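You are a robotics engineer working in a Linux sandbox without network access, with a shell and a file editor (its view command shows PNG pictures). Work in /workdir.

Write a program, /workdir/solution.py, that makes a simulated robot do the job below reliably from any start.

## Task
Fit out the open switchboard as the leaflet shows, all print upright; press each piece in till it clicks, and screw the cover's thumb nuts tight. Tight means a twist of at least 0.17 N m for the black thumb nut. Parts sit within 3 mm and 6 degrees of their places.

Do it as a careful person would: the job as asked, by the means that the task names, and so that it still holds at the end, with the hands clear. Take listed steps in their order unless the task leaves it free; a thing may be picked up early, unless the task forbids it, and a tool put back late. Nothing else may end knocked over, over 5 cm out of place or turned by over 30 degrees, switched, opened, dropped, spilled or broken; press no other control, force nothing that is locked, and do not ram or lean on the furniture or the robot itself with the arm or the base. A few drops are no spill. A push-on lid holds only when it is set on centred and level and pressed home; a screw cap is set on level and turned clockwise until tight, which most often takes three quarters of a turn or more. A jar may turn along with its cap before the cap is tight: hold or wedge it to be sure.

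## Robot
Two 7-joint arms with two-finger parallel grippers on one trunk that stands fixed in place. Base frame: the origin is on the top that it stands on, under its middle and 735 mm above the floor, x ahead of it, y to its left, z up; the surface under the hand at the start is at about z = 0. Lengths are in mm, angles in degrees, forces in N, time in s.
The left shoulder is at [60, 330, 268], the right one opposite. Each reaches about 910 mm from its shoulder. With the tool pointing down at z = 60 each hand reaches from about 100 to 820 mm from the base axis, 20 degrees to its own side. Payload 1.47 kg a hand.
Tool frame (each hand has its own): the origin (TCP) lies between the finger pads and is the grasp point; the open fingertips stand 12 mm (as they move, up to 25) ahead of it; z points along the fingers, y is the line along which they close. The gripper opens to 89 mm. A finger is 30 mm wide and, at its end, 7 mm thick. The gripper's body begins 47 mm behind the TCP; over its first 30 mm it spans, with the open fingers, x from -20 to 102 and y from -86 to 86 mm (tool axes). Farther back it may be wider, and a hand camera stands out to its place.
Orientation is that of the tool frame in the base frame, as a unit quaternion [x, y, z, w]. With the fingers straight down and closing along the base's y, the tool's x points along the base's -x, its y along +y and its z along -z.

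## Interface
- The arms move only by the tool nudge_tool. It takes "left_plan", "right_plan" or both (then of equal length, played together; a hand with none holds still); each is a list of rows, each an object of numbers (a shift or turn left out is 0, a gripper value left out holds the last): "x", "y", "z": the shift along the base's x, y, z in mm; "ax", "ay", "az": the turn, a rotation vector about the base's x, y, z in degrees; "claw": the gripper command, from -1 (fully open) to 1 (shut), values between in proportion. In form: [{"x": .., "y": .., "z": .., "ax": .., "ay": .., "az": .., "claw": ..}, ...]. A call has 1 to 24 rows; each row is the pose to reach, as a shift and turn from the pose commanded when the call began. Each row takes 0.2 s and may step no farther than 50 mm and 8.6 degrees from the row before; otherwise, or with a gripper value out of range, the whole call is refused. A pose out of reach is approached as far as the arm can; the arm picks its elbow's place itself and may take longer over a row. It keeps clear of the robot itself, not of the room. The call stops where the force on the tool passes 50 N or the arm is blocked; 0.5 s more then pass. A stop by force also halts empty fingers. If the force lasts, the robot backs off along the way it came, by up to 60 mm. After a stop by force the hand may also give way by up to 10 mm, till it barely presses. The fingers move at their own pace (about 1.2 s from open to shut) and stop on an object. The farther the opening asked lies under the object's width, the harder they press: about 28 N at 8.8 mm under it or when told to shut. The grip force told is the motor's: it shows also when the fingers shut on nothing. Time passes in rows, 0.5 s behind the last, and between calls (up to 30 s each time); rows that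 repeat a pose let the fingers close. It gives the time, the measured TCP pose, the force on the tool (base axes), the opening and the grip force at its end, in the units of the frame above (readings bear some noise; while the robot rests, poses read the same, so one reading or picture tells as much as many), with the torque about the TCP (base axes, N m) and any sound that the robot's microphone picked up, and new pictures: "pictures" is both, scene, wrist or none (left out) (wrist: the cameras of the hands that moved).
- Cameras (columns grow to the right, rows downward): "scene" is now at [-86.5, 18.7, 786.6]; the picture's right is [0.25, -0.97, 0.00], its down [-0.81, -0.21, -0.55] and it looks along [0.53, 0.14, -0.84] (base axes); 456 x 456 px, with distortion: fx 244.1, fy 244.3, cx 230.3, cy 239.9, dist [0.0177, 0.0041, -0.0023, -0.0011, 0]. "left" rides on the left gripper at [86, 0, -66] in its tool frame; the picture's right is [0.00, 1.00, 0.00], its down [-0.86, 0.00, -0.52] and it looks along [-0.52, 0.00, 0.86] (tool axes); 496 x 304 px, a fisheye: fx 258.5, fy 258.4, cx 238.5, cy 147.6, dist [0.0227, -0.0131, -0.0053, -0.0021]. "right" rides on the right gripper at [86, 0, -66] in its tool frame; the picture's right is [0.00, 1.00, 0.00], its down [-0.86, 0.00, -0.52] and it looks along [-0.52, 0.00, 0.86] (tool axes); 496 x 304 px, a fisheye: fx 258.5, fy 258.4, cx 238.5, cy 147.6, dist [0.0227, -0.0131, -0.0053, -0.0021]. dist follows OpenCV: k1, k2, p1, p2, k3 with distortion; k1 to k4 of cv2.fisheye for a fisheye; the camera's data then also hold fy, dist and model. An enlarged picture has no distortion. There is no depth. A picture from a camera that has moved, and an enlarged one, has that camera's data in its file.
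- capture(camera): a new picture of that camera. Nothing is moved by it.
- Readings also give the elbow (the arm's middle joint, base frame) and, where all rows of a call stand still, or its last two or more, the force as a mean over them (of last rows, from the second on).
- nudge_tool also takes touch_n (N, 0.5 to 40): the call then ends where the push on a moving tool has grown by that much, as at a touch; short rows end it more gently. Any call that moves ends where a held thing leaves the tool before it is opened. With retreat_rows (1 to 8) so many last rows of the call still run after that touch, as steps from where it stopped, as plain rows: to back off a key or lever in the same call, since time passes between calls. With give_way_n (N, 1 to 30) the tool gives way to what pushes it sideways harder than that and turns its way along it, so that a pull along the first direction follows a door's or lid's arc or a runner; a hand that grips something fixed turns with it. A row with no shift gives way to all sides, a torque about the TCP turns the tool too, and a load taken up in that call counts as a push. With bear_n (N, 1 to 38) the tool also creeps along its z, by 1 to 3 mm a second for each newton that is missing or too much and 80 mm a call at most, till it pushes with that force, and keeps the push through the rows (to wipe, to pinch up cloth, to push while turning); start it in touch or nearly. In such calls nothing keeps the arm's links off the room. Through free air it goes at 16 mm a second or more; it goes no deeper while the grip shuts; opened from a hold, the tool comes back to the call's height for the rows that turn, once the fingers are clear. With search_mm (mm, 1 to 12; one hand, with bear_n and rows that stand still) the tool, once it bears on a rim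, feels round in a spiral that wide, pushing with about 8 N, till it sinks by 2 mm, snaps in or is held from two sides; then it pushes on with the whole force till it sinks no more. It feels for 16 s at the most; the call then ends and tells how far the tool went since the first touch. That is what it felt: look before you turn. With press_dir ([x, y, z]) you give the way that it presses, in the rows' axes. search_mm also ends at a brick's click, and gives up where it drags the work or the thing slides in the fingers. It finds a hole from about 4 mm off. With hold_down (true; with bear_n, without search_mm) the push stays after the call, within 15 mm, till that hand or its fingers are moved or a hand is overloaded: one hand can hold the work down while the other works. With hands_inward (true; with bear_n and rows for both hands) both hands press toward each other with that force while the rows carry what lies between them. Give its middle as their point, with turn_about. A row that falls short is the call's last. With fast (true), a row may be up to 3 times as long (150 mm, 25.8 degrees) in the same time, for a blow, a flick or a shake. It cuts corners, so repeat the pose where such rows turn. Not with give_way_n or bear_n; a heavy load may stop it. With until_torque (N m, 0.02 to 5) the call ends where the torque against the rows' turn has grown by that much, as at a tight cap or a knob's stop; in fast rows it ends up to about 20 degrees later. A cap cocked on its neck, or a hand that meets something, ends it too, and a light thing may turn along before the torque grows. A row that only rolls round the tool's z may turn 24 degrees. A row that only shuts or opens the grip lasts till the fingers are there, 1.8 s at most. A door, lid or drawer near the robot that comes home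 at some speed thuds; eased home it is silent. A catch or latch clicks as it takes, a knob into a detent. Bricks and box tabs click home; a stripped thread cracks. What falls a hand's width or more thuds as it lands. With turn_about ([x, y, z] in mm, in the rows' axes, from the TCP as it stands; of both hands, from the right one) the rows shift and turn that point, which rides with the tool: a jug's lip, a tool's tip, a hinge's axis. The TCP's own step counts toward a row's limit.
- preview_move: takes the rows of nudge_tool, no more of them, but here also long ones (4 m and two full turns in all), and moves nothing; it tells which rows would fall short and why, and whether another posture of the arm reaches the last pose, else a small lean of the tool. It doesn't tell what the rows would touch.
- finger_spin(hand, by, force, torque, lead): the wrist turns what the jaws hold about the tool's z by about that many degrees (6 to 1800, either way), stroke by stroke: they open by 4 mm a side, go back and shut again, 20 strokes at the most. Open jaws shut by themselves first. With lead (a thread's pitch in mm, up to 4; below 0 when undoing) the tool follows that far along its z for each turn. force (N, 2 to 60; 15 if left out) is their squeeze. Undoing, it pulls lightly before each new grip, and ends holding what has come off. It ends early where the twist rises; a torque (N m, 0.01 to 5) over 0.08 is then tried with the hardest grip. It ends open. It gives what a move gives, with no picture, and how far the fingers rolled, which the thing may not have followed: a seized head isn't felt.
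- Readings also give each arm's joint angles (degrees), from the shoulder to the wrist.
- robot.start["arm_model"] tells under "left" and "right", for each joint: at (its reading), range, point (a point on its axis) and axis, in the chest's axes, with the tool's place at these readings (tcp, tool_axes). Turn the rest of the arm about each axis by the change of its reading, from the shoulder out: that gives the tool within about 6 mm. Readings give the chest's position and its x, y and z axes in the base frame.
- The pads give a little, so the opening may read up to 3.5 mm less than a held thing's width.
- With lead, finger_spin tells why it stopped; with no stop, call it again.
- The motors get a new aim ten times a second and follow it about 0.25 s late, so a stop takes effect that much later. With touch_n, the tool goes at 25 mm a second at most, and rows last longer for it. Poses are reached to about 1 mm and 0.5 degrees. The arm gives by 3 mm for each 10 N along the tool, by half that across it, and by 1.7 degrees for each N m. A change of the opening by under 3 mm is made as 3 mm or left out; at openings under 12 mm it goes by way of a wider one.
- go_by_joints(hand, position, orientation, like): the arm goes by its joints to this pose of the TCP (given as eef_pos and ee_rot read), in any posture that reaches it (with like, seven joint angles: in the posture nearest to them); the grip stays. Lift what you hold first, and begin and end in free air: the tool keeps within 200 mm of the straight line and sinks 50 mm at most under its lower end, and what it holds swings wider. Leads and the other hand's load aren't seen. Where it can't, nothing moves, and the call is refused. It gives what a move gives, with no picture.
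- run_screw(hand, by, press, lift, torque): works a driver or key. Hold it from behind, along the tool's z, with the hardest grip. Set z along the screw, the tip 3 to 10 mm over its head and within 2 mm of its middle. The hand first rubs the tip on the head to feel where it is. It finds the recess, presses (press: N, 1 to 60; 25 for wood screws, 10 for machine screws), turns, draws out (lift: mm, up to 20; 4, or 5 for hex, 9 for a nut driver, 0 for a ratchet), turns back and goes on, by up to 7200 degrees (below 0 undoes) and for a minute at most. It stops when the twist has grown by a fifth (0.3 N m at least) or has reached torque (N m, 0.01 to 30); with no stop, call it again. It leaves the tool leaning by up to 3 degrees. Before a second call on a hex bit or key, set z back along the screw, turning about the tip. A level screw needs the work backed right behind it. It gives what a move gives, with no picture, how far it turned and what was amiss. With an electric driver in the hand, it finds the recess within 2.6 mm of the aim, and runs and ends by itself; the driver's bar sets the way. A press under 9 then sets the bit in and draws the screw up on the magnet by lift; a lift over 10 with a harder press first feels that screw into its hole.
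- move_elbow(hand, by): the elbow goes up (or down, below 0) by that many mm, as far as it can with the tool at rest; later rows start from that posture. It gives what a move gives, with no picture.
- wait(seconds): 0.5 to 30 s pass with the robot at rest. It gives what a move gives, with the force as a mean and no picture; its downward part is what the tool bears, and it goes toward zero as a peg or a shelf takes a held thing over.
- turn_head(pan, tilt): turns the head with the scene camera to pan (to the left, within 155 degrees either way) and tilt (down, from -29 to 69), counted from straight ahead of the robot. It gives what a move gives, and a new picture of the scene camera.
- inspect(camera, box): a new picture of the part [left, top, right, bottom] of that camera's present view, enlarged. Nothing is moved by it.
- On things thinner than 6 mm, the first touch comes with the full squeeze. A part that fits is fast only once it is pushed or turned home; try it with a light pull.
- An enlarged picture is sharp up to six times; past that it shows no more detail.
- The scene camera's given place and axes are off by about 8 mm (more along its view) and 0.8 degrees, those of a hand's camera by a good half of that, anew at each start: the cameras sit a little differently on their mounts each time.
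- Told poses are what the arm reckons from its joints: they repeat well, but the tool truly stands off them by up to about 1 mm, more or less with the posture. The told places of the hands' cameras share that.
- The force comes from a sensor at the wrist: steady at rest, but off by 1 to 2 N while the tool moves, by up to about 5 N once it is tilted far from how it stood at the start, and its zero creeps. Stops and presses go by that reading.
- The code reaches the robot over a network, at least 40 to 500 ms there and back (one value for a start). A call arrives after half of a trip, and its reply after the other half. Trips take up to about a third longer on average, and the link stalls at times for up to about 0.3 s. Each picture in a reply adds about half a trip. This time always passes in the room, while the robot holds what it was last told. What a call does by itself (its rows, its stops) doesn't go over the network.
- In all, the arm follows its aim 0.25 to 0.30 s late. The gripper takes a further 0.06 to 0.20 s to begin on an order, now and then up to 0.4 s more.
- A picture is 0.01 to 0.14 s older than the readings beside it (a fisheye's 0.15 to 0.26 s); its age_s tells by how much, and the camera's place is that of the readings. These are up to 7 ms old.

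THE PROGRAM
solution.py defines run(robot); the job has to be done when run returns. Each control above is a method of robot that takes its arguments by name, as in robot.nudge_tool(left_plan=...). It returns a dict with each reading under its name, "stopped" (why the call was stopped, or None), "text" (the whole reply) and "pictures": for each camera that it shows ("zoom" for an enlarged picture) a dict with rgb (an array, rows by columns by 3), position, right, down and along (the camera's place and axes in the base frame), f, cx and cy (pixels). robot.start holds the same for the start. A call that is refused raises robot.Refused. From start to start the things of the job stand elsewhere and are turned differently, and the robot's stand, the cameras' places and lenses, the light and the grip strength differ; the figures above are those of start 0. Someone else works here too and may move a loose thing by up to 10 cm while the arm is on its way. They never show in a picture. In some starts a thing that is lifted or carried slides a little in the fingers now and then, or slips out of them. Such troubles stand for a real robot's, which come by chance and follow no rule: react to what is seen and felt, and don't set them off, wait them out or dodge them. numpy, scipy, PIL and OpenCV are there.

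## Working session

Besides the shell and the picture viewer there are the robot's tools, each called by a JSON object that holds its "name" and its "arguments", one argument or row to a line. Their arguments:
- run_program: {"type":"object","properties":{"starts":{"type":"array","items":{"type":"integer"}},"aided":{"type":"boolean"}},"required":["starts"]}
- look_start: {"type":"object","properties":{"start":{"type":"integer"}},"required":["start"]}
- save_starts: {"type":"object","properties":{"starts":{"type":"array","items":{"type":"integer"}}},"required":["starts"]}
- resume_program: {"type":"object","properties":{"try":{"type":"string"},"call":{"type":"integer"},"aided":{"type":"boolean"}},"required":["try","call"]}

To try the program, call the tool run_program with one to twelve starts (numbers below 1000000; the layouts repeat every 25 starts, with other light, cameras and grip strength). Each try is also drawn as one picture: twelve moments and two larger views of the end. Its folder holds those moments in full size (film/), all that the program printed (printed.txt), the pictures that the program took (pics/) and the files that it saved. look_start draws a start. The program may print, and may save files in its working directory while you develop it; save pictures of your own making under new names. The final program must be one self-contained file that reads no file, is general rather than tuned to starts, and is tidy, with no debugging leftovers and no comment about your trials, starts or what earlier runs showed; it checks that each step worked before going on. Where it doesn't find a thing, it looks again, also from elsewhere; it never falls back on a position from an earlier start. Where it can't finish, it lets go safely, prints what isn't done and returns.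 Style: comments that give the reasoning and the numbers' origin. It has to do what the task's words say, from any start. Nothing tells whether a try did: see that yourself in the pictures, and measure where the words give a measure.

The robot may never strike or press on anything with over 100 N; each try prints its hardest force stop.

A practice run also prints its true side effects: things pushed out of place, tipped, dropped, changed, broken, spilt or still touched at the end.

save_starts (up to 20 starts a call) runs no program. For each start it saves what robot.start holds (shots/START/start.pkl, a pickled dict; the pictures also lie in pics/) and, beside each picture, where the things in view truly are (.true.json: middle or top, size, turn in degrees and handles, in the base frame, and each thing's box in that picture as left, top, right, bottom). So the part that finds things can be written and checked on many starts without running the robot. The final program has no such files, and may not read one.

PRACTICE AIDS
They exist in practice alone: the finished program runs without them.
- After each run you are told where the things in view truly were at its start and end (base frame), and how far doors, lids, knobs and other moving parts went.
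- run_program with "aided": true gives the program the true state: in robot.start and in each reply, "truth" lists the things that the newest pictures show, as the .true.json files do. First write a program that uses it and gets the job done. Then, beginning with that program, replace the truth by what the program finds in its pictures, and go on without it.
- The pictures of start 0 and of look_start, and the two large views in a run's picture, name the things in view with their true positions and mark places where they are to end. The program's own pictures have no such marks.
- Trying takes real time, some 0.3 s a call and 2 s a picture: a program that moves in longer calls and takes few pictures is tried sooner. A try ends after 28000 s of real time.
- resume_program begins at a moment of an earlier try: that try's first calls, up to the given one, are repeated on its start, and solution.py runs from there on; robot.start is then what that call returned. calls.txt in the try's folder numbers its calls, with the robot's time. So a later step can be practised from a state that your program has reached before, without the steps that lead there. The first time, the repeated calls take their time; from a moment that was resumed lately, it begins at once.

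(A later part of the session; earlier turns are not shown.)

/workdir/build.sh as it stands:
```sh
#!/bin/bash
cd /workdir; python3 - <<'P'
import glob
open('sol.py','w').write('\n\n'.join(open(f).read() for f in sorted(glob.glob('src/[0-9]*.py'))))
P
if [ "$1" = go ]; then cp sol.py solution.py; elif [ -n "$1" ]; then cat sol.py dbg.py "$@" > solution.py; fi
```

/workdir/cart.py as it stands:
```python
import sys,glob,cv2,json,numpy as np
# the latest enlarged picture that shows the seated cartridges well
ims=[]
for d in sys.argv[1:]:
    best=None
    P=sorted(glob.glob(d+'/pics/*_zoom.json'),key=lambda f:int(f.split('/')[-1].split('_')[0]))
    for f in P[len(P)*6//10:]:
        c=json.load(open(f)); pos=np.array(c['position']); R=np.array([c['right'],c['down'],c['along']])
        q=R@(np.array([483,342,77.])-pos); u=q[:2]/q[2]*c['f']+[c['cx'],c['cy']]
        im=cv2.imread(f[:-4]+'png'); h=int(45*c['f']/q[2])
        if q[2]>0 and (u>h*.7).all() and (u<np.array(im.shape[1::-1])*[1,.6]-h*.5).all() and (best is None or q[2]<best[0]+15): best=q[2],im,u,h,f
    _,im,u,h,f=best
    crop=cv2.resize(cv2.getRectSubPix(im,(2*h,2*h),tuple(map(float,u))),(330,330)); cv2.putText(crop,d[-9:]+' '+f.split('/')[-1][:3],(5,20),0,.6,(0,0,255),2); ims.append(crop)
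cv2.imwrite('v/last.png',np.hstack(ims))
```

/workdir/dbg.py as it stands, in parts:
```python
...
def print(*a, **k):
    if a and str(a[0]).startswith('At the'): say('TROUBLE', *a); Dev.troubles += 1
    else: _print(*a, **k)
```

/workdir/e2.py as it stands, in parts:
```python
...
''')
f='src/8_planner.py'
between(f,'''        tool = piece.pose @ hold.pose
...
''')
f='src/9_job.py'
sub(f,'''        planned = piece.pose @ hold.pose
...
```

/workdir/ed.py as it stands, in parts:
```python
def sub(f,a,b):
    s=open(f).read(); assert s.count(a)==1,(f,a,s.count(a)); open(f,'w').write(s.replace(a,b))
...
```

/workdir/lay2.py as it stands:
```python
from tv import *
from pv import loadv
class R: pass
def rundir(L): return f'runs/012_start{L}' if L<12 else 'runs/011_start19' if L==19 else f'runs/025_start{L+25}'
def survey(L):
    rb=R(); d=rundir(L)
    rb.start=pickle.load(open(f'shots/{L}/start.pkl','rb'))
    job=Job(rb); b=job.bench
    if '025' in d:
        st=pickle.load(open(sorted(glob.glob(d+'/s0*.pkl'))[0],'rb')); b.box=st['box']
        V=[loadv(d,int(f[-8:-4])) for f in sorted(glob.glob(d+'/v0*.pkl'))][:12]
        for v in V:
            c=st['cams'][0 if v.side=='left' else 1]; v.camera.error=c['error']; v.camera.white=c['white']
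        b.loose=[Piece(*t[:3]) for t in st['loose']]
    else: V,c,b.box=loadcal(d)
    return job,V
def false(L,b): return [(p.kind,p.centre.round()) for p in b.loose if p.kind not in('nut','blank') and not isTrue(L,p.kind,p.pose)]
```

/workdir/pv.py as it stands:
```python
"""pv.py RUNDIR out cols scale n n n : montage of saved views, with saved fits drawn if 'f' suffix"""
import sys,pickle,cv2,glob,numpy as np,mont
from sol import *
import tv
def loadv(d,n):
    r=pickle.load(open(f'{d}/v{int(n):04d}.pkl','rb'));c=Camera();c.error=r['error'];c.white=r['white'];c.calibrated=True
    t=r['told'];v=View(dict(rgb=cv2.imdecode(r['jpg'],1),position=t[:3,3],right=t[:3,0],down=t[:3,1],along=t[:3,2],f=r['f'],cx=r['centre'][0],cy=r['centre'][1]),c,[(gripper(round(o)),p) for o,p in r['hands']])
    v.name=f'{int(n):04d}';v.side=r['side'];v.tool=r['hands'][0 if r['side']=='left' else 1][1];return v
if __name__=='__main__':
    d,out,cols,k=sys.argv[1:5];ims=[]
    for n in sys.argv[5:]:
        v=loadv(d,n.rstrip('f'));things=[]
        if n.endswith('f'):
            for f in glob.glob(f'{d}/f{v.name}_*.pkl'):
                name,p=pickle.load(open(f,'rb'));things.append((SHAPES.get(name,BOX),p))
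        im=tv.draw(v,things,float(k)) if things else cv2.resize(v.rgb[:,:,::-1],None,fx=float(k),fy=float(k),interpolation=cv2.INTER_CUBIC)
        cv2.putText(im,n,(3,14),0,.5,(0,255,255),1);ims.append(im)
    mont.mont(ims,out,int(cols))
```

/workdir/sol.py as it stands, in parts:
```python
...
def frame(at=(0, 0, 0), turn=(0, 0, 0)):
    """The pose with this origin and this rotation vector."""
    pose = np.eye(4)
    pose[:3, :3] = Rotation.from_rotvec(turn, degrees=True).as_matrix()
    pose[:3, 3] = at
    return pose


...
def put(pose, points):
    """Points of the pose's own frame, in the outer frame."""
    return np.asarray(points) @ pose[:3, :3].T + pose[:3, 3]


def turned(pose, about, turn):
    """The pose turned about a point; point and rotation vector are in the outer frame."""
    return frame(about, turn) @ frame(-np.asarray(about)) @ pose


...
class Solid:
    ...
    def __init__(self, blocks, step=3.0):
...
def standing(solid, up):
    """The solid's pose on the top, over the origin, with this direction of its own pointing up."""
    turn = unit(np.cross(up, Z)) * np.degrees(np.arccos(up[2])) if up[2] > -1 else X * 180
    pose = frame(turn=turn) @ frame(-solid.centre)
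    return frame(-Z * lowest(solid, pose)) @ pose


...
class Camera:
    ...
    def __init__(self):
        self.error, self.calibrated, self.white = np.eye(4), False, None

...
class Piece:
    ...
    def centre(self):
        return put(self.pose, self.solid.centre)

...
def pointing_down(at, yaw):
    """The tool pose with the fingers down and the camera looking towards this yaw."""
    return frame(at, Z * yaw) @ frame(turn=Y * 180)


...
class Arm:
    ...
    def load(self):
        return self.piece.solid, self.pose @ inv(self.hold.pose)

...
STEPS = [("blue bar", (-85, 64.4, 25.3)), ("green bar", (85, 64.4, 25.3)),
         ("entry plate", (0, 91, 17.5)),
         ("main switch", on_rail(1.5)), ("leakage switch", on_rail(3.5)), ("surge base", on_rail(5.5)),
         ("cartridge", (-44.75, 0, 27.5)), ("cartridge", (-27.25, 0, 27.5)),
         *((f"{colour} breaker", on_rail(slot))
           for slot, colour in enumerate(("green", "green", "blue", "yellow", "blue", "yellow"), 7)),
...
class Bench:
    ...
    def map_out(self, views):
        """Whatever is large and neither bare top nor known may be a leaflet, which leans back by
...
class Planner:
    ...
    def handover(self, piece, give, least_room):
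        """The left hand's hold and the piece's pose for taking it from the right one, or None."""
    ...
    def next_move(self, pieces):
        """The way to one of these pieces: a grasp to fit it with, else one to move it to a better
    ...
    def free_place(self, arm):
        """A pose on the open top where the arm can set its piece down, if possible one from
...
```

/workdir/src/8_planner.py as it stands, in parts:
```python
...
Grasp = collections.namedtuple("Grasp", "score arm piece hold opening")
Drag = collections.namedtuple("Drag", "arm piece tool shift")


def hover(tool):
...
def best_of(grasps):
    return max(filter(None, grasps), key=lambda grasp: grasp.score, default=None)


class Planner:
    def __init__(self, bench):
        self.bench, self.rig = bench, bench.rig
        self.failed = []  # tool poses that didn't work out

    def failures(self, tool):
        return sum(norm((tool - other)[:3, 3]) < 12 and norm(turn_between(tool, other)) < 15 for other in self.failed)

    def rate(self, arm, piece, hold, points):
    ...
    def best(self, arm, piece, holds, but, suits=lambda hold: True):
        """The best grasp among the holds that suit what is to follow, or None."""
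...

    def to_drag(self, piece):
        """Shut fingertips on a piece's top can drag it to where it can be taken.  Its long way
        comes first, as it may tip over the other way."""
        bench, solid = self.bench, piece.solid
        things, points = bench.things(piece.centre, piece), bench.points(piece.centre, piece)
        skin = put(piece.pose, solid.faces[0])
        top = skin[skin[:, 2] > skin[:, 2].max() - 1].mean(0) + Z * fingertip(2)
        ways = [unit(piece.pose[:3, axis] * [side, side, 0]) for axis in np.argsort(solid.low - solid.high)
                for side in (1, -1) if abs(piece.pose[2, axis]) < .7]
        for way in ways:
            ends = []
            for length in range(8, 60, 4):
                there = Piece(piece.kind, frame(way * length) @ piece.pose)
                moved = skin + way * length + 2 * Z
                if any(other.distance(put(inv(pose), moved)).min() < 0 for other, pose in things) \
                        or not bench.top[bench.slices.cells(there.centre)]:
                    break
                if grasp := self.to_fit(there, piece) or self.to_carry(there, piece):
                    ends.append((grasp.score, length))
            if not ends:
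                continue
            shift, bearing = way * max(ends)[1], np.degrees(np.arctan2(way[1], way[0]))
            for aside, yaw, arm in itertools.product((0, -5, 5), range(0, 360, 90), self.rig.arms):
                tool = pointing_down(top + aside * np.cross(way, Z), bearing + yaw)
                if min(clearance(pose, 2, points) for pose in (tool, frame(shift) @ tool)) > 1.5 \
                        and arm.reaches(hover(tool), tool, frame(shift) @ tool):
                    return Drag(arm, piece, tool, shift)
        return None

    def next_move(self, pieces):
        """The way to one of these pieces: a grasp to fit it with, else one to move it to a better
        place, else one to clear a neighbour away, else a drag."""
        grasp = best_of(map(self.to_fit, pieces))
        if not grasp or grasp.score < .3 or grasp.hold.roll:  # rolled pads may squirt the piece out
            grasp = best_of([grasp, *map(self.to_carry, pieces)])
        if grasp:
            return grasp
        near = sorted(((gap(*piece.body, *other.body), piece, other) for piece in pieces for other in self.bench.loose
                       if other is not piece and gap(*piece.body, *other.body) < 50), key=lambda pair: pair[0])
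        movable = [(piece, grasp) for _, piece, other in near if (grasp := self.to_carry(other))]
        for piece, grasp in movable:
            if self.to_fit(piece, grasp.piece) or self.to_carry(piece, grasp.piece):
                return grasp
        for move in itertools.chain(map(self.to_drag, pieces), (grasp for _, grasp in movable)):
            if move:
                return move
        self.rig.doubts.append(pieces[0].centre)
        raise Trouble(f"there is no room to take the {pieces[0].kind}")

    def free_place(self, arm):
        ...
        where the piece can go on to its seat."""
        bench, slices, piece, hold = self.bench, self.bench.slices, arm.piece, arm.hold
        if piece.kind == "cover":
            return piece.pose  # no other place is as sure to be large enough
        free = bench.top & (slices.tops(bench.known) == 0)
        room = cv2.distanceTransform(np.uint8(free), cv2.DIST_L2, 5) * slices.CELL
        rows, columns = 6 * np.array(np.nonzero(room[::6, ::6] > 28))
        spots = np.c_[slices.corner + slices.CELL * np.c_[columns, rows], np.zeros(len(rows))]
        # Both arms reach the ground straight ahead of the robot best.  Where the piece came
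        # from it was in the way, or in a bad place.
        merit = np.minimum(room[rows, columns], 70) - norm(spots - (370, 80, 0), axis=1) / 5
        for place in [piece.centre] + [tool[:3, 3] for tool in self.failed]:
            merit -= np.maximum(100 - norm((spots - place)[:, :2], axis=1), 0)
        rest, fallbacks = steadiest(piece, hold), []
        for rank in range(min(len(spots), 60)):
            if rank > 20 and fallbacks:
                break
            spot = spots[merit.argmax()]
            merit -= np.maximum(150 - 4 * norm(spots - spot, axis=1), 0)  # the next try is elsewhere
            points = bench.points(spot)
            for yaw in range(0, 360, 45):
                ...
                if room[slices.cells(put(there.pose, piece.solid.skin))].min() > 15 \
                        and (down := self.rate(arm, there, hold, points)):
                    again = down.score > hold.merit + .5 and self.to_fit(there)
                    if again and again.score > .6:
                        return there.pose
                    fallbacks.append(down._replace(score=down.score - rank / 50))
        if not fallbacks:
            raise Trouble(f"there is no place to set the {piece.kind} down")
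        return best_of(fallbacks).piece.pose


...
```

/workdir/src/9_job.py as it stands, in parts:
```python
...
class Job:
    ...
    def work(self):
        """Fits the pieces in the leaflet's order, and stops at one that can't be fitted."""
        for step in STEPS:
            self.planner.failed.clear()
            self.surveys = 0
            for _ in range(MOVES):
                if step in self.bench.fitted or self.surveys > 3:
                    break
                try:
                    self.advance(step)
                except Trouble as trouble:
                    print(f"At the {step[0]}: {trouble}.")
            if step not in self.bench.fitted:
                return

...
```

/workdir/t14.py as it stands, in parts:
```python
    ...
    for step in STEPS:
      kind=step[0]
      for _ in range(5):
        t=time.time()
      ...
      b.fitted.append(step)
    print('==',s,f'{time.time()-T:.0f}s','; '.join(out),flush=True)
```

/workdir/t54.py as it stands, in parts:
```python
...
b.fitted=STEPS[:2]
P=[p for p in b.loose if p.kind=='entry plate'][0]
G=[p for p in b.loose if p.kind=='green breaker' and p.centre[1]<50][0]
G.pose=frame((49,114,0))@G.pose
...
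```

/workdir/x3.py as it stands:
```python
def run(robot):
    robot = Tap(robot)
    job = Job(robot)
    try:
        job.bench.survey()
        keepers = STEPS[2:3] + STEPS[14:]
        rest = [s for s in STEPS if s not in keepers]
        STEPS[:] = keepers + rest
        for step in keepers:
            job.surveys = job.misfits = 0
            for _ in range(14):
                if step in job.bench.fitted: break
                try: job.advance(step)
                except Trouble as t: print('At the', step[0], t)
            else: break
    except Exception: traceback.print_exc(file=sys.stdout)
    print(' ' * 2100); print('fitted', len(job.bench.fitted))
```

View /workdir/v/last.png

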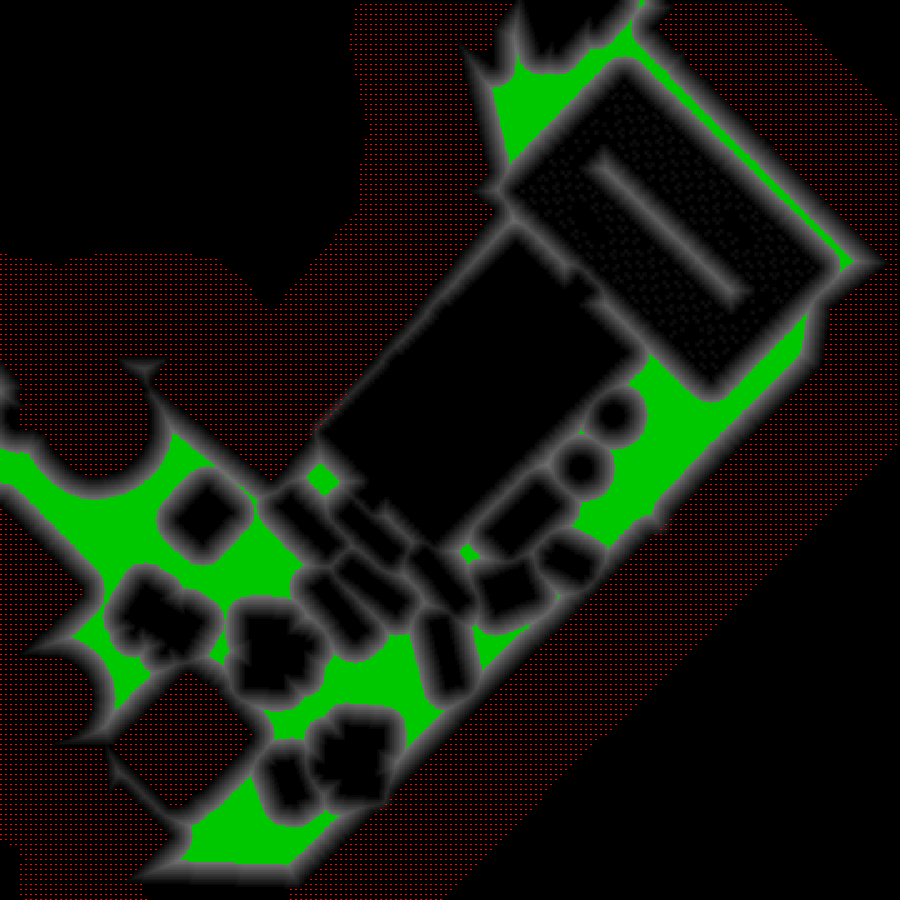

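```bash
cd /workdir; cat > t55.py <<'E'
from lay2 import *
import json
rng=np.random.default_rng(int(sys.argv[1]))
job,V=survey(20); b=job.bench; pl=job.planner
F=pickle.load(open(f'v/found20.pkl','rb'))
b.loose=[Piece(k,p) for k,p in F]
b.map_out(V)
for trial in range(int(sys.argv[2])):
  b.loose=[Piece(k,frame(np.r_[rng.normal(0,1,2),0])@p) for k,p in F if 'bar' not in k]
  b.fitted=STEPS[:2]; pl.__init__(b)
  P=[p for p in b.loose if p.kind=='entry plate'][0]
  G=[p for p in b.loose if p.kind=='green breaker' and p.centre[1]<50][0]
  G.pose=frame((49,114,0))@turned(G.pose,G.centre,Z*rng.integers(4)*45)
  rest=standing(P.solid,Y); rest=frame(-put(rest,P.solid.centre)*[1,1,0])@rest
  P.pose=frame((229,-159,0))@rest
  if trial%2: pl.failed.append(pointing_down((368,12,20),30))
  out=[];T=time.time()
  for _ in range(10):
    g=pl.next_move([P]);p=g.piece
    b.loose.remove(p)
    if p is P and g.arm.side=='right' and pl.handover(p,g.hold,1): out.append(f'FIT {g.score:.1f}');break
    g.arm.piece,g.arm.hold=p,g.hold
    try: f=pl.free_place(g.arm)
    finally: g.arm.piece=None
    out.append(f'{p.kind} {g.arm.side[0]} {p.centre[:2].round()}->{f[:2,3].round()}')
    p.pose=f;b.loose.append(p)
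  print(trial,f'{time.time()-T:.0f}s','; '.join(out),flush=True)
E
(python3 t55.py 1 4 > o1.txt 2>&1 & python3 t55.py 2 4 > o2.txt 2>&1; wait); cat o1.txt o2.txt
```

```text
0 2s entry plate l [ 229. -159.]->[391.  24.]; FIT 1.0
1 5s entry plate l [ 229. -159.]->[415.   0.]; FIT 1.3
2 2s entry plate l [ 229. -159.]->[360.  41.]; FIT 1.1
3 53s entry plate l [ 229. -159.]->[552. 228.]; entry plate l [564. 216.]->[ 228. -139.]; entry plate l [ 228. -156.]->[552. 228.]; entry plate l [564. 216.]->[ 228. -139.]; entry plate l [ 228. -156.]->[552. 228.]; entry plate l [564. 216.]->[ 228. -139.]; entry plate l [ 228. -156.]->[552. 228.]; entry plate l [564. 216.]->[ 228. -139.]; entry plate l [ 228. -156.]->[552. 228.]; entry plate l [564. 216.]->[ 228. -139.]
0 2s entry plate l [ 229. -159.]->[360.  41.]; FIT 0.9
1 54s entry plate l [ 229. -159.]->[552. 228.]; entry plate l [564. 216.]->[ 228. -139.]; entry plate l [ 228. -156.]->[552. 228.]; entry plate l [564. 216.]->[ 228. -139.]; entry plate l [ 228. -156.]->[552. 228.]; entry plate l [564. 216.]->[ 228. -139.]; entry plate l [ 228. -156.]->[552. 228.]; entry plate l [564. 216.]->[ 228. -139.]; entry plate l [ 228. -156.]->[552. 228.]; entry plate l [564. 216.]->[ 228. -139.]
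2 2s entry plate l [ 229. -159.]->[360.  41.]; FIT 1.0
3 52s entry plate l [ 229. -159.]->[552. 228.]; entry plate l [564. 216.]->[ 228. -139.]; entry plate l [ 228. -156.]->[552. 228.]; entry plate l [564. 216.]->[ 228. -139.]; entry plate l [ 228. -156.]->[552. 228.]; entry plate l [564. 216.]->[ 228. -139.]; entry plate l [ 228. -156.]->[552. 228.]; entry plate l [564. 216.]->[ 228. -139.]; entry plate l [ 228. -156.]->[552. 228.]; entry plate l [564. 216.]->[ 228. -139.]
```

```bash
cd /workdir; cat ed.py; cat > e3.py <<'E'
from ed import *
f='src/8_planner.py'
sub(f,'''Drag = collections.namedtuple("Drag", "arm piece tool shift")
''','''Drag = collections.namedtuple("Drag", "arm piece tool shift")
SHARED = 370, 80, 0  # the ground straight ahead of the robot, which both arms reach best
''')
sub(f,'''        self.failed = []  # tool poses that didn't work out

''','''        self.failed = []  # tool poses that didn't work out
        self.stranded = collections.Counter()  # by kind: set-downs from where a piece can't go on to its seat
        self.evicted = None  # the piece that is to leave the shared ground

''')
sub(f,'''    def to_drag(self, piece):
''','''    def to_make_room(self, pieces):
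        """Two moves in vain mean that the shared ground is too full: a grasp on the piece most in it."""
        if self.stranded[pieces[0].kind] < 2:
            return None
        others = sorted((piece for piece in self.bench.loose if piece not in pieces),
                        key=lambda piece: norm(piece.centre - SHARED))
        grasp = next(filter(None, map(self.to_carry, others)), None)
        self.evicted = grasp and grasp.piece
        return grasp

    def to_drag(self, piece):
''')
sub(f,'''            grasp = best_of([grasp, *map(self.to_carry, pieces)])
''','''            grasp = self.to_make_room(pieces) or best_of([grasp, *map(self.to_carry, pieces)])
''')
sub(f,'''        # Both arms reach the ground straight ahead of the robot best.  Where the piece came
        # from it was in the way, or in a bad place.
        merit = np.minimum(room[rows, columns], 70) - norm(spots - (370, 80, 0), axis=1) / 5
        for place in [piece.centre] + [tool[:3, 3] for tool in self.failed]:
''','''        away = norm(spots - SHARED, axis=1)
        merit = np.minimum(room[rows, columns], 70) - away / 5
        if piece is self.evicted:
            merit -= 1000 * (away < 150)
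            self.evicted = None
            self.stranded -= collections.Counter(self.stranded.keys())  # one more try before the next eviction
        # Where the piece came from it was in the way, or in a bad place.
        for place in [piece.centre] + [tool[:3, 3] for tool in self.failed]:
''')
sub(f,'''        return best_of(fallbacks).piece.pose
''','''        self.stranded[piece.kind] += 1
        self.failed.clear()  # a place shunned for one miss may be the only good one
        return best_of(fallbacks).piece.pose
''')
f='src/9_job.py'
sub(f,'''            self.planner.failed.clear()
            self.surveys = 0
''','''            self.planner, self.surveys = Planner(self.bench), 0
''')
E
python3 e3.py; ./build.sh; grep -n "failed" src/*.py | cut -c1-150; grep -n "planner\|Planner" dbg.py
cat > t56.py <<'E'
from lay2 import *
rng=np.random.default_rng(int(sys.argv[1]))
job,V=survey(20); b=job.bench; pl=job.planner
F=pickle.load(open(f'v/found20.pkl','rb'))
b.loose=[Piece(k,p) for k,p in F]
b.map_out(V)
for trial in range(int(sys.argv[2])):
  b.loose=[Piece(k,frame(np.r_[rng.normal(0,1,2),0])@p) for k,p in F if 'bar' not in k]
  b.fitted=STEPS[:2]; pl.__init__(b)
  P=[p for p in b.loose if p.kind=='entry plate'][0]
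  G=[p for p in b.loose if p.kind=='green breaker' and p.centre[1]<50][0]
  if trial<2: G.pose=frame((49,114,0))@turned(G.pose,G.centre,Z*rng.integers(4)*45)
  else: G.pose=frame((-25,-5,0))@turned(G.pose,G.centre,Z*rng.integers(4)*45)
  rest=standing(P.solid,Y); rest=frame(-put(rest,P.solid.centre)*[1,1,0])@rest
  P.pose=frame((229,-159,0))@rest
  pl.failed.append(pointing_down((368,12,20),30))
  out=[];T=time.time()
  for _ in range(10):
    g=pl.next_move([P]);p=g.piece
    b.loose.remove(p)
    if p is P and g.arm.side=='right' and pl.handover(p,g.hold,1): out.append(f'FIT {g.score:.1f}');break
    g.arm.piece,g.arm.hold=p,g.hold
    try: f=pl.free_place(g.arm)
    finally: g.arm.piece=None
    out.append(f'{p.kind} {g.arm.side[0]} {p.centre[:2].round()}->{f[:2,3].round()}')
    p.pose=f;b.loose.append(p)
  print(trial,f'{time.time()-T:.0f}s','; '.join(out),flush=True)
E
(python3 t56.py 1 5 > o1.txt 2>&1 & python3 t56.py 2 5 > o2.txt 2>&1; wait); cat o1.txt o2.txt
```

```text
def sub(f,a,b):
    s=open(f).read(); assert s.count(a)==1,(f,a,s.count(a)); open(f,'w').write(s.replace(a,b))
def between(f,a,b,new):
    s=open(f).read(); i=s.index(a); j=s.index(b,i) if b else len(s); open(f,'w').write(s[:i]+new+s[j:])
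src/8_planner.py:26:        self.failed = []  # tool poses that didn't work out
src/8_planner.py:31:        return sum(norm((tool - other)[:3, 3]) < 12 and norm(turn_between(tool, other)) < 15 for other in self.failed)
src/8_planner.py:45:        risk = (clearance(tool, opening, self.bench.strange) < 3) * (1 + len(self.failed)) + self.failures(tool)
src/8_planner.py:187:        for place in [piece.centre] + [tool[:3, 3] for tool in self.failed]:
src/8_planner.py:207:        self.failed.clear()  # a place shunned for one miss may be the only good one
src/9_job.py:144:        self.planner.failed.append(planned)
src/9_job.py:155:        self.planner.failed.pop()
src/9_job.py:176:        self.planner.failed.append(pose @ take.pose)
src/9_job.py:189:        self.planner.failed.pop()
src/9_job.py:200:        self.planner.failed.append(tool)
src/9_job.py:211:        self.planner.failed.pop()
94:    state = dict(n=Dev.n, box=b.box, fitted=b.fitted, loose=[P(p) for p in b.loose], doubts=job.rig.doubts, failed=job.planner.failed,
0 7s entry plate l [ 229. -159.]->[552. 228.]; entry plate l [564. 216.]->[391.  24.]; FIT 1.0
1 5s entry plate l [ 229. -159.]->[415.   0.]; FIT 1.3
2 3s entry plate l [ 229. -159.]->[480. 180.]; FIT 1.3
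3 3s entry plate l [ 229. -159.]->[480. 180.]; FIT 1.3
4 3s entry plate l [ 229. -159.]->[492. 192.]; FIT 1.3
0 2s entry plate l [ 229. -159.]->[403.  24.]; FIT 1.3
1 6s entry plate l [ 229. -159.]->[552. 228.]; entry plate l [564. 216.]->[391.  24.]; FIT 1.1
2 3s entry plate l [ 229. -159.]->[480. 180.]; FIT 1.3
3 3s entry plate l [ 229. -159.]->[480. 180.]; FIT 1.3
4 3s entry plate l [ 229. -159.]->[480. 180.]; FIT 1.3
```

```bash
cd /workdir; python3 - <<'E'
from ed import *
f='src/8_planner.py'
sub(f,'''            self.stranded -= collections.Counter(self.stranded.keys())  # one more try before the next eviction
''','''            self.stranded.clear()
''')
s=open('t56.py').read()
s=s.replace("  if trial<2: G.pose=frame((49,114,0))@turned(G.pose,G.centre,Z*rng.integers(4)*45)\n  else: G.pose","  b.loose.append(Piece('green breaker',frame((60,150,0))@G.pose))\n  if trial%2: b.loose.append(Piece('green breaker',frame((-80,-20,0))@G.pose))\n  G.pose").replace('range(10)','range(20)')
open('t57.py','w').write(s)
sub('t14.py',"      kind=step[0]\n","      kind=step[0]; pl.__init__(b)\n")
sub('t14.py',"for _ in range(5):","for _ in range(14):")
E
./build.sh; (python3 t57.py 1 3 > o1.txt 2>&1 & python3 t57.py 2 3 > o2.txt 2>&1; wait); cat o1.txt o2.txt; ls v/found*.pkl | wc -l
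```

```text
0 10s entry plate l [ 229. -159.]->[600. 245.]; entry plate l [600. 228.]->[ 228. -139.]; yellow breaker l [346. 110.]->[564. 216.]; entry plate l [ 228. -156.]->[331.  48.]; FIT 1.3
1 10s entry plate l [ 229. -159.]->[600. 245.]; entry plate l [600. 228.]->[ 228. -139.]; yellow breaker l [347. 106.]->[564. 216.]; entry plate l [ 228. -156.]->[300. 120.]; FIT 1.3
2 9s entry plate l [ 229. -159.]->[600. 245.]; entry plate l [600. 228.]->[ 228. -139.]; yellow breaker l [347. 108.]->[564. 216.]; entry plate l [ 228. -156.]->[300. 120.]; FIT 1.3
0 10s entry plate l [ 229. -159.]->[660. 233.]; entry plate l [660. 216.]->[ 228. -139.]; yellow breaker l [348. 109.]->[552. 204.]; entry plate l [ 228. -156.]->[324.  96.]; FIT 1.1
1 10s entry plate l [ 229. -159.]->[600. 245.]; entry plate l [600. 228.]->[ 228. -139.]; yellow breaker l [344. 109.]->[564. 216.]; entry plate l [ 228. -156.]->[312. 108.]; FIT 1.3
2 9s entry plate l [ 229. -159.]->[660. 233.]; entry plate l [660. 216.]->[ 228. -139.]; yellow breaker l [346. 108.]->[552. 204.]; entry plate l [ 228. -156.]->[288. 132.]; FIT 1.3
25
```

```bash
cd /workdir; (timeout 500 python3 t14.py 7 10 15 16 17 19 20 > o1.txt 2>&1 & timeout 500 python3 t14.py 21 22 24 0 12 14 > o2.txt 2>&1; wait); cat o1.txt o2.txt | cut -c1-700
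```

```text
== 7 33s rack []; MOVE blue bar l s1.4 [686. 225.]->[372.  83.] 3s; MOVE green bar l s1.3 [595. 147.]->[372.  83.] 3s; cartridge r s0.3 2s; blank r s2.0 4s; MOVE blank l s2.0 [614. 248.]->[384.  84.] 5s
== 10 25s rack []; MOVE green bar l s1.6 [655. 279.]->[396. -25.] 3s; MOVE entry plate l s1.1 [792. 289.]->[252. 144.] 5s; MOVE cartridge l s2.0 [571. 192.]->[299.  72.] 1s; MOVE green breaker r s2.0 [284. 228.]->[348.  60.] 1s; MOVE yellow breaker r s2.0 [301. 296.]->[372.  84.] 1s; MOVE nut l s1.1 [320. 394.]->[372.  84.] 3s; MOVE blank l s2.0 [751. 426.]->[384.  84.] 4s
== 15 18s rack []; MOVE blue bar l s1.6 [604. 214.]->[372. -37.] 2s; MOVE green bar l s1.6 [673. 302.]->[372. -37.] 2s; MOVE entry plate l s1.6 [777. 375.]->[372. -48.] 3s; MOVE green breaker l s1.5 [304. 362.]->[348.  48.] 0s; blank r s2.0 3s; MOVE blank l s0.7 [479. 179.]->[384.  84.] 4s
== 16 18s rack []; MOVE blue bar l s1.6 [635. 250.]->[288.  23.] 2s; green bar r s0.8 1s; main switch r s0.1 3s; MOVE green breaker r s2.0 [290. 189.]->[348.  48.] 0s; MOVE blue breaker l s2.0 [435. 165.]->[372.  84.] 1s; MOVE nut l s1.1 [329. 386.]->[372.  84.] 2s; MOVE blank l s0.9 [850. 473.]->[372.  72.] 4s
== 17 26s rack []; MOVE blue bar l s1.3 [656. 278.]->[240.  59.] 21s; cartridge r s0.6 1s; MOVE green breaker r s2.0 [229. 264.]->[324.  24.] 0s; MOVE yellow breaker r s2.0 [303. 283.]->[372.  84.] 0s; MOVE blank l s2.0 [605. 198.]->[384.  84.] 0s
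== 19 12s rack []; blue bar r s0.8 1s; MOVE entry plate l s1.0 [777. 307.]->[528. 173.] 2s; main switch r s0.4 1s; MOVE green breaker r s2.0 [304. 219.]->[336.  48.] 0s; MOVE nut l s1.0 [821. 389.]->[372.  84.] 4s; MOVE blank l s2.0 [623. 265.]->[384.  84.] 1s
== 20 14s rack []; STRAY ['entry plate'] for blue bar; MOVE entry plate for blue bar l s0.7 [441. 364.]->[348.  24.] 4s; MOVE blue bar l s1.6 [585. 227.]->[461. 151.] 3s; MOVE green bar l s0.6 [697. 230.]->[461. 151.] 3s; MOVE blank l s2.0 [622. 164.]->[384.  84.] 0s
== 21 31s rack []; MOVE blue bar l s1.6 [486. 167.]->[312. 119.] 6s; blue bar r s0.7 2s; MOVE green bar l s1.6 [561. 211.]->[312. 119.] 3s; green bar r s0.7 2s; MOVE entry plate l s1.6 [777. 305.]->[312. 108.] 4s; MOVE yellow breaker r s2.0 [251. 306.]->[372.  84.] 2s
== 22 19s rack []; MOVE blue bar l s1.3 [760. 300.]->[360.  83.] 2s; green bar r s0.4 2s; MOVE surge base r s2.0 [227. 207.]->[360.  48.] 2s; MOVE cartridge l s2.0 [649. 261.]->[335.  48.] 5s; MOVE green breaker r s1.9 [317. 303.]->[360.  48.] 1s; MOVE blue breaker l s1.5 [430. 195.]->[372.  84.] 1s
== 24 18s rack []; MOVE entry plate l s0.7 [848. 350.]->[300. 120.] 4s; MOVE surge base r s1.9 [224. 193.]->[360.  60.] 0s; cartridge r s0.3 1s; MOVE green breaker r s2.0 [289. 221.]->[348.  60.] 0s; MOVE blank l s1.6 [369. 426.]->[384.  84.] 5s
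== 0 19s rack []; green bar r s0.3 1s; MOVE cartridge l s1.0 [654. 145.]->[323.  48.] 4s; MOVE green breaker r s2.0 [292. 224.]->[348.  48.] 0s; MOVE blue breaker l s1.6 [379. 240.]->[372.  84.] 0s; MOVE yellow breaker r s1.9 [312. 314.]->[372.  84.] 0s; MOVE nut l s1.0 [820. 368.]->[372.  84.] 5s; MOVE blank l s1.2 [714. 389.]->[384.  84.] 3s
== 12 17s rack []; MOVE blue bar l s0.9 [637. 125.]->[300. -97.] 3s; main switch r s0.7 2s; blank r s2.0 3s; MOVE blank l s0.7 [417. 444.]->[384.  84.] 7s
== 14 12s rack []; MOVE blue bar l s1.6 [599. 158.]->[252.  71.] 2s; MOVE green bar l s1.6 [658. 272.]->[252.  71.] 2s; MOVE nut l s1.1 [781. 311.]->[360.  96.] 4s
```

```bash
cd /workdir; ./build.sh go; diff final_v1.py solution.py; awk 'length>120' solution.py | wc -l; python3 -m pyflakes solution.py 2>&1 | head; cp solution.py final_v2.py; cp -r src src_bak7; md5sum solution.py
```

```text
1534a1535
> SHARED = 370, 80, 0  # the ground straight ahead of the robot, which both arms reach best
1554a1556,1557
>         self.stranded = collections.Counter()  # by kind: set-downs from where a piece can't go on to its seat
>         self.evicted = None  # the piece that is to leave the shared ground
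1636a1640,1649
>     def to_make_room(self, pieces):
>         """Two moves in vain mean that the shared ground is too full: a grasp on the piece most in it."""
>         if self.stranded[pieces[0].kind] < 2:
>             return None
>         others = sorted((piece for piece in self.bench.loose if piece not in pieces),
>                         key=lambda piece: norm(piece.centre - SHARED))
>         grasp = next(filter(None, map(self.to_carry, others)), None)
>         self.evicted = grasp and grasp.piece
>         return grasp
> 
1671c1684
<             grasp = best_of([grasp, *map(self.to_carry, pieces)])
---
>             grasp = self.to_make_room(pieces) or best_of([grasp, *map(self.to_carry, pieces)])
1696,1698c1709,1715
<         # Both arms reach the ground straight ahead of the robot best.  Where the piece came
<         # from it was in the way, or in a bad place.
<         merit = np.minimum(room[rows, columns], 70) - norm(spots - (370, 80, 0), axis=1) / 5
---
>         away = norm(spots - SHARED, axis=1)
>         merit = np.minimum(room[rows, columns], 70) - away / 5
>         if piece is self.evicted:
>             merit -= 1000 * (away < 150)
>             self.evicted = None
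>             self.stranded.clear()
>         # Where the piece came from it was in the way, or in a bad place.
1717a1735,1736
>         self.stranded[piece.kind] += 1
>         self.failed.clear()  # a place shunned for one miss may be the only good one
1758,1759c1777
<             self.planner.failed.clear()
<             self.surveys = 0
---
>             self.planner, self.surveys = Planner(self.bench), 0
0
python3.13: No module named pyflakes
bfc2acfa2f46166f9099f812efa490f1  solution.py
```

{"name": "run_program", "arguments": {
  "starts": [1920,2007,2110,2215]
}}

```text
start 1920: the program ran to its end; ended at 1515 s after 542 calls; force stops 0; side effects: none; picture: runs/044_start1920/film.png
truly, at the start (base frame, mm): grey front cover middle [739.0, 564.0, 11.0], turned -44.0 degrees; cable entry plate middle [441.0, 363.0, 21.0], turned 37.0 degrees; red main switch middle [359.0, -73.0, 18.0], turned 179.0 degrees; black leakage switch middle [274.0, 54.0, 18.0], turned 0.0 degrees; surge protector base middle [133.0, 91.0, 18.0], turned 62.0 degrees; orange surge cartridge middle [184.0, 220.0, 7.0], turned -133.0 degrees; orange surge cartridge middle [551.0, 133.0, 7.0], turned -158.0 degrees; green circuit breaker middle [419.0, 31.0, 38.0], turned 40.0 degrees; green circuit breaker middle [310.0, 209.0, 38.0], turned 45.0 degrees; blue circuit breaker middle [475.0, 56.0, 38.0], turned 14.0 degrees; yellow circuit breaker middle [347.0, 109.0, 38.0], turned 39.0 degrees; blue circuit breaker middle [387.0, 136.0, 38.0], turned 53.0 degrees; yellow circuit breaker middle [384.0, 199.0, 38.0], turned 47.0 degrees; blue neutral bar middle [586.0, 228.0, 5.0], turned 65.0 degrees; green earth bar middle [698.0, 230.0, 5.0],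 turned -9.0 degrees; black thumb nut middle [637.0, 278.0, 9.0], turned -69.0 degrees
truly, at the end (base frame, mm): grey front cover middle [509.0, 369.0, 64.0], turned 45.0 degrees; cable entry plate middle [444.0, 432.0, 35.0], turned 45.0 degrees; red main switch middle [432.0, 291.0, 45.0], turned 45.0 degrees; black leakage switch middle [458.0, 316.0, 45.0], turned 45.0 degrees; surge protector base middle [483.0, 342.0, 35.0], turned 45.0 degrees; orange surge cartridge middle [489.0, 348.0, 56.0], turned -135.0 degrees; orange surge cartridge middle [477.0, 336.0, 56.0], turned -136.0 degrees; green circuit breaker middle [503.0, 361.0, 45.0], turned 45.0 degrees; green circuit breaker middle [515.0, 374.0, 45.0], turned 45.0 degrees; blue circuit breaker middle [528.0, 387.0, 45.0], turned 45.0 degrees; yellow circuit breaker middle [567.0, 426.0, 45.0], turned 46.0 degrees; blue circuit breaker middle [554.0, 413.0, 45.0], turned 45.0 degrees; yellow circuit breaker middle [541.0, 400.0, 45.0], turned 45.0 degrees; blue neutral bar middle [404.0, 353.0, 37.0], turned 45.0 degrees; green earth bar middle [524.0, 473.0, 37.0], turned 45.0 degrees; black thumb nut middle [374.0, 296.0, 65.0], turned -113.0 degrees
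At the surge base: the fingers stopped at 0.0 mm on the surge base.
The switchboard is complete; 15 pieces were heard to click.

start 2007: the program ran to its end; ended at 1526 s after 535 calls; force stops 0; side effects: none; picture: runs/044_start2007/film.png
truly, at the start (base frame, mm): grey front cover middle [805.0, 540.0, 11.0], turned 135.0 degrees; cable entry plate middle [622.0, 425.0, 21.0], turned 79.0 degrees; red main switch middle [103.0, 179.0, 18.0], turned -12.0 degrees; black leakage switch middle [311.0, -89.0, 18.0], turned 23.0 degrees; surge protector base middle [217.0, 245.0, 18.0], turned 143.0 degrees; orange surge cartridge middle [299.0, 39.0, 7.0], turned -90.0 degrees; orange surge cartridge middle [558.0, 190.0, 7.0], turned 134.0 degrees; green circuit breaker middle [463.0, 28.0, 38.0], turned 54.0 degrees; green circuit breaker middle [289.0, 153.0, 38.0], turned 57.0 degrees; blue circuit breaker middle [499.0, 80.0, 38.0], turned 33.0 degrees; yellow circuit breaker middle [506.0, 158.0, 38.0], turned 22.0 degrees; blue circuit breaker middle [395.0, 155.0, 38.0], turned 16.0 degrees; yellow circuit breaker middle [324.0, 271.0, 38.0], turned 45.0 degrees; blue neutral bar middle [686.0, 224.0, 5.0], turned -147.0 degrees; green earth bar middle [595.0, 147.0, 5.0], turned 45.0 degrees; black thumb nut middle [679.0, 338.0, 9.0], turned 68.0 degrees
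truly, at the end (base frame, mm): grey front cover middle [510.0, 368.0, 64.0], turned 45.0 degrees; cable entry plate middle [444.0, 432.0, 35.0], turned 45.0 degrees; red main switch middle [432.0, 290.0, 45.0], turned 45.0 degrees; black leakage switch middle [458.0, 316.0, 45.0], turned 45.0 degrees; surge protector base middle [483.0, 342.0, 35.0], turned 45.0 degrees; orange surge cartridge middle [477.0, 336.0, 56.0], turned -135.0 degrees; orange surge cartridge middle [489.0, 348.0, 56.0], turned -135.0 degrees; green circuit breaker middle [503.0, 361.0, 45.0], turned 45.0 degrees; green circuit breaker middle [516.0, 374.0, 45.0], turned 45.0 degrees; blue circuit breaker middle [528.0, 387.0, 45.0], turned 45.0 degrees; yellow circuit breaker middle [567.0, 426.0, 45.0], turned 45.0 degrees; blue circuit breaker middle [554.0, 413.0, 45.0], turned 45.0 degrees; yellow circuit breaker middle [541.0, 400.0, 45.0], turned 45.0 degrees; blue neutral bar middle [404.0, 353.0, 37.0], turned 45.0 degrees; green earth bar middle [524.0, 473.0, 37.0], turned 44.0 degrees; black thumb nut middle [374.0, 296.0, 65.0], turned -37.0 degrees
The switchboard is complete; 15 pieces were heard to click.

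start 2110: the program ran to its end; ended at 1555 s after 562 calls; force stops 0; side effects: none; picture: runs/044_start2110/film.png
truly, at the start (base frame, mm): grey front cover middle [803.0, 566.0, 11.0], turned 135.0 degrees; cable entry plate middle [792.0, 289.0, 17.0], turned -137.0 degrees; red main switch middle [345.0, 77.0, 38.0], turned 45.0 degrees; black leakage switch middle [309.0, 7.0, 18.0], turned 93.0 degrees; surge protector base middle [181.0, 238.0, 18.0], turned -125.0 degrees; orange surge cartridge middle [344.0, -92.0, 7.0], turned -16.0 degrees; orange surge cartridge middle [571.0, 191.0, 7.0], turned -69.0 degrees; green circuit breaker middle [430.0, 23.0, 38.0], turned 36.0 degrees; green circuit breaker middle [284.0, 228.0, 38.0], turned 46.0 degrees; blue circuit breaker middle [493.0, 90.0, 38.0], turned 35.0 degrees; yellow circuit breaker middle [366.0, 157.0, 38.0], turned 41.0 degrees; blue circuit breaker middle [414.0, 177.0, 38.0], turned 44.0 degrees; yellow circuit breaker middle [301.0, 296.0, 38.0], turned 46.0 degrees; blue neutral bar middle [248.0, 135.0, 5.0], turned -132.0 degrees; green earth bar middle [655.0, 279.0, 5.0], turned 100.0 degrees; black thumb nut middle [509.0, 163.0, 9.0], turned 42.0 degrees
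truly, at the end (base frame, mm): grey front cover middle [509.0, 368.0, 64.0], turned 45.0 degrees; cable entry plate middle [444.0, 432.0, 35.0], turned -136.0 degrees; red main switch middle [432.0, 291.0, 45.0], turned 45.0 degrees; black leakage switch middle [458.0, 316.0, 45.0], turned 45.0 degrees; surge protector base middle [483.0, 342.0, 35.0], turned 45.0 degrees; orange surge cartridge middle [477.0, 336.0, 56.0], turned 45.0 degrees; orange surge cartridge middle [489.0, 348.0, 56.0], turned -135.0 degrees; green circuit breaker middle [503.0, 361.0, 45.0], turned 45.0 degrees; green circuit breaker middle [515.0, 374.0, 45.0], turned 45.0 degrees; blue circuit breaker middle [528.0, 387.0, 45.0], turned 45.0 degrees; yellow circuit breaker middle [541.0, 400.0, 45.0], turned 45.0 degrees; blue circuit breaker middle [554.0, 413.0, 45.0], turned 45.0 degrees; yellow circuit breaker middle [567.0, 426.0, 45.0], turned 45.0 degrees; blue neutral bar middle [404.0, 353.0, 37.0], turned 45.0 degrees; green earth bar middle [524.0, 473.0, 37.0], turned 45.0 degrees; black thumb nut middle [374.0, 296.0, 65.0], turned -34.0 degrees
At the green breaker: the green breaker has left the fingers.
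The switchboard is complete; 15 pieces were heard to click.

start 2215: the program ran to its end; ended at 1988 s after 731 calls; force stops 0; side effects: none; picture: runs/044_start2215/film.png
truly, at the start (base frame, mm): grey front cover middle [692.0, 675.0, 11.0], turned 133.0 degrees; cable entry plate middle [778.0, 377.0, 17.0], turned 140.0 degrees; red main switch middle [281.0, 155.0, 38.0], turned 35.0 degrees; black leakage switch middle [106.0, 227.0, 18.0], turned 131.0 degrees; surge protector base middle [276.0, 21.0, 18.0], turned 78.0 degrees; orange surge cartridge middle [446.0, 4.0, 7.0], turned 135.0 degrees; orange surge cartridge middle [319.0, -125.0, 7.0], turned 12.0 degrees; green circuit breaker middle [366.0, 62.0, 38.0], turned 11.0 degrees; green circuit breaker middle [304.0, 363.0, 38.0], turned 8.0 degrees; blue circuit breaker middle [534.0, 109.0, 38.0], turned 30.0 degrees; yellow circuit breaker middle [392.0, 122.0, 38.0], turned 44.0 degrees; blue circuit breaker middle [421.0, 162.0, 38.0], turned 46.0 degrees; yellow circuit breaker middle [346.0, 257.0, 38.0], turned 34.0 degrees; blue neutral bar middle [605.0, 215.0, 5.0], turned 73.0 degrees; green earth bar middle [674.0, 303.0, 5.0], turned -90.0 degrees; black thumb nut middle [664.0, 513.0, 9.0], turned 5.0 degrees
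truly, at the end (base frame, mm): grey front cover middle [508.0, 367.0, 64.0], turned 45.0 degrees; cable entry plate middle [444.0, 432.0, 35.0], turned -135.0 degrees; red main switch middle [432.0, 291.0, 45.0], turned 45.0 degrees; black leakage switch middle [458.0, 316.0, 45.0], turned 45.0 degrees; surge protector base middle [483.0, 342.0, 35.0], turned 45.0 degrees; orange surge cartridge middle [489.0, 348.0, 56.0], turned 45.0 degrees; orange surge cartridge middle [477.0, 336.0, 56.0], turned -135.0 degrees; green circuit breaker middle [503.0, 361.0, 45.0], turned 45.0 degrees; green circuit breaker middle [515.0, 374.0, 45.0], turned 45.0 degrees; blue circuit breaker middle [528.0, 387.0, 45.0], turned 44.0 degrees; yellow circuit breaker middle [541.0, 400.0, 45.0], turned 45.0 degrees; blue circuit breaker middle [554.0, 413.0, 45.0], turned 45.0 degrees; yellow circuit breaker middle [567.0, 426.0, 45.0], turned 45.0 degrees; blue neutral bar middle [404.0, 353.0, 37.0], turned 45.0 degrees; green earth bar middle [524.0, 473.0, 37.0], turned 45.0 degrees; black thumb nut middle [374.0, 296.0, 65.0], turned -174.0 degrees
At the blue bar: the fingers stopped at 0.0 mm on the blue bar.
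At the green bar: the green bar has left the fingers.
At the surge base: the surge base has left the fingers.
At the cartridge: the cartridge has left the fingers.
At the cartridge: the cartridge has left the fingers.
At the green breaker: the green breaker has left the fingers.
At the yellow breaker: the yellow breaker has left the fingers.
At the yellow breaker: the yellow breaker sits badly in the fingers.
At the yellow breaker: the yellow breaker has met something on its way in.
At the yellow breaker: the yellow breaker sits badly in the fingers.
The switchboard is complete; 15 pieces were heard to click.
```

```bash
cd /workdir; cat endv.py; R="runs/044_start1920 runs/044_start2007 runs/044_start2110 runs/044_start2215"; python3 cart.py $R; cp v/last.png v/c044.png; python3 endv.py $R; cp v/last.png v/e044.png; for r in $R; do grep -c finger_spin $r/calls.txt; done
```

```text
import sys,glob,cv2,numpy as np
rows=[]
for d in sys.argv[1:]:
    P=sorted(glob.glob(d+'/pics/*.png'),key=lambda f:int(f.split('/')[-1].split('_')[0]))
    a=cv2.resize(cv2.imread(P[-2]),(400,400),interpolation=cv2.INTER_AREA); cv2.putText(a,d[-12:],(5,20),0,.7,(0,0,255),2)
    F=cv2.imread(d+'/film.png'); b=F[600:1000,640:1280]
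    e=cv2.imread(sorted(glob.glob(d+'/film/*.png'))[-1]); h,w=e.shape[:2]
    c=cv2.resize(e[int(h*.3):int(h*.62),int(w*.27):int(w*.59)],(400,400),interpolation=cv2.INTER_CUBIC)
    rows.append(np.hstack([a,b,c]))
cv2.imwrite('v/last.png',np.vstack(rows)); print(e.shape)
(400, 640, 3)
8
8
8
8
```

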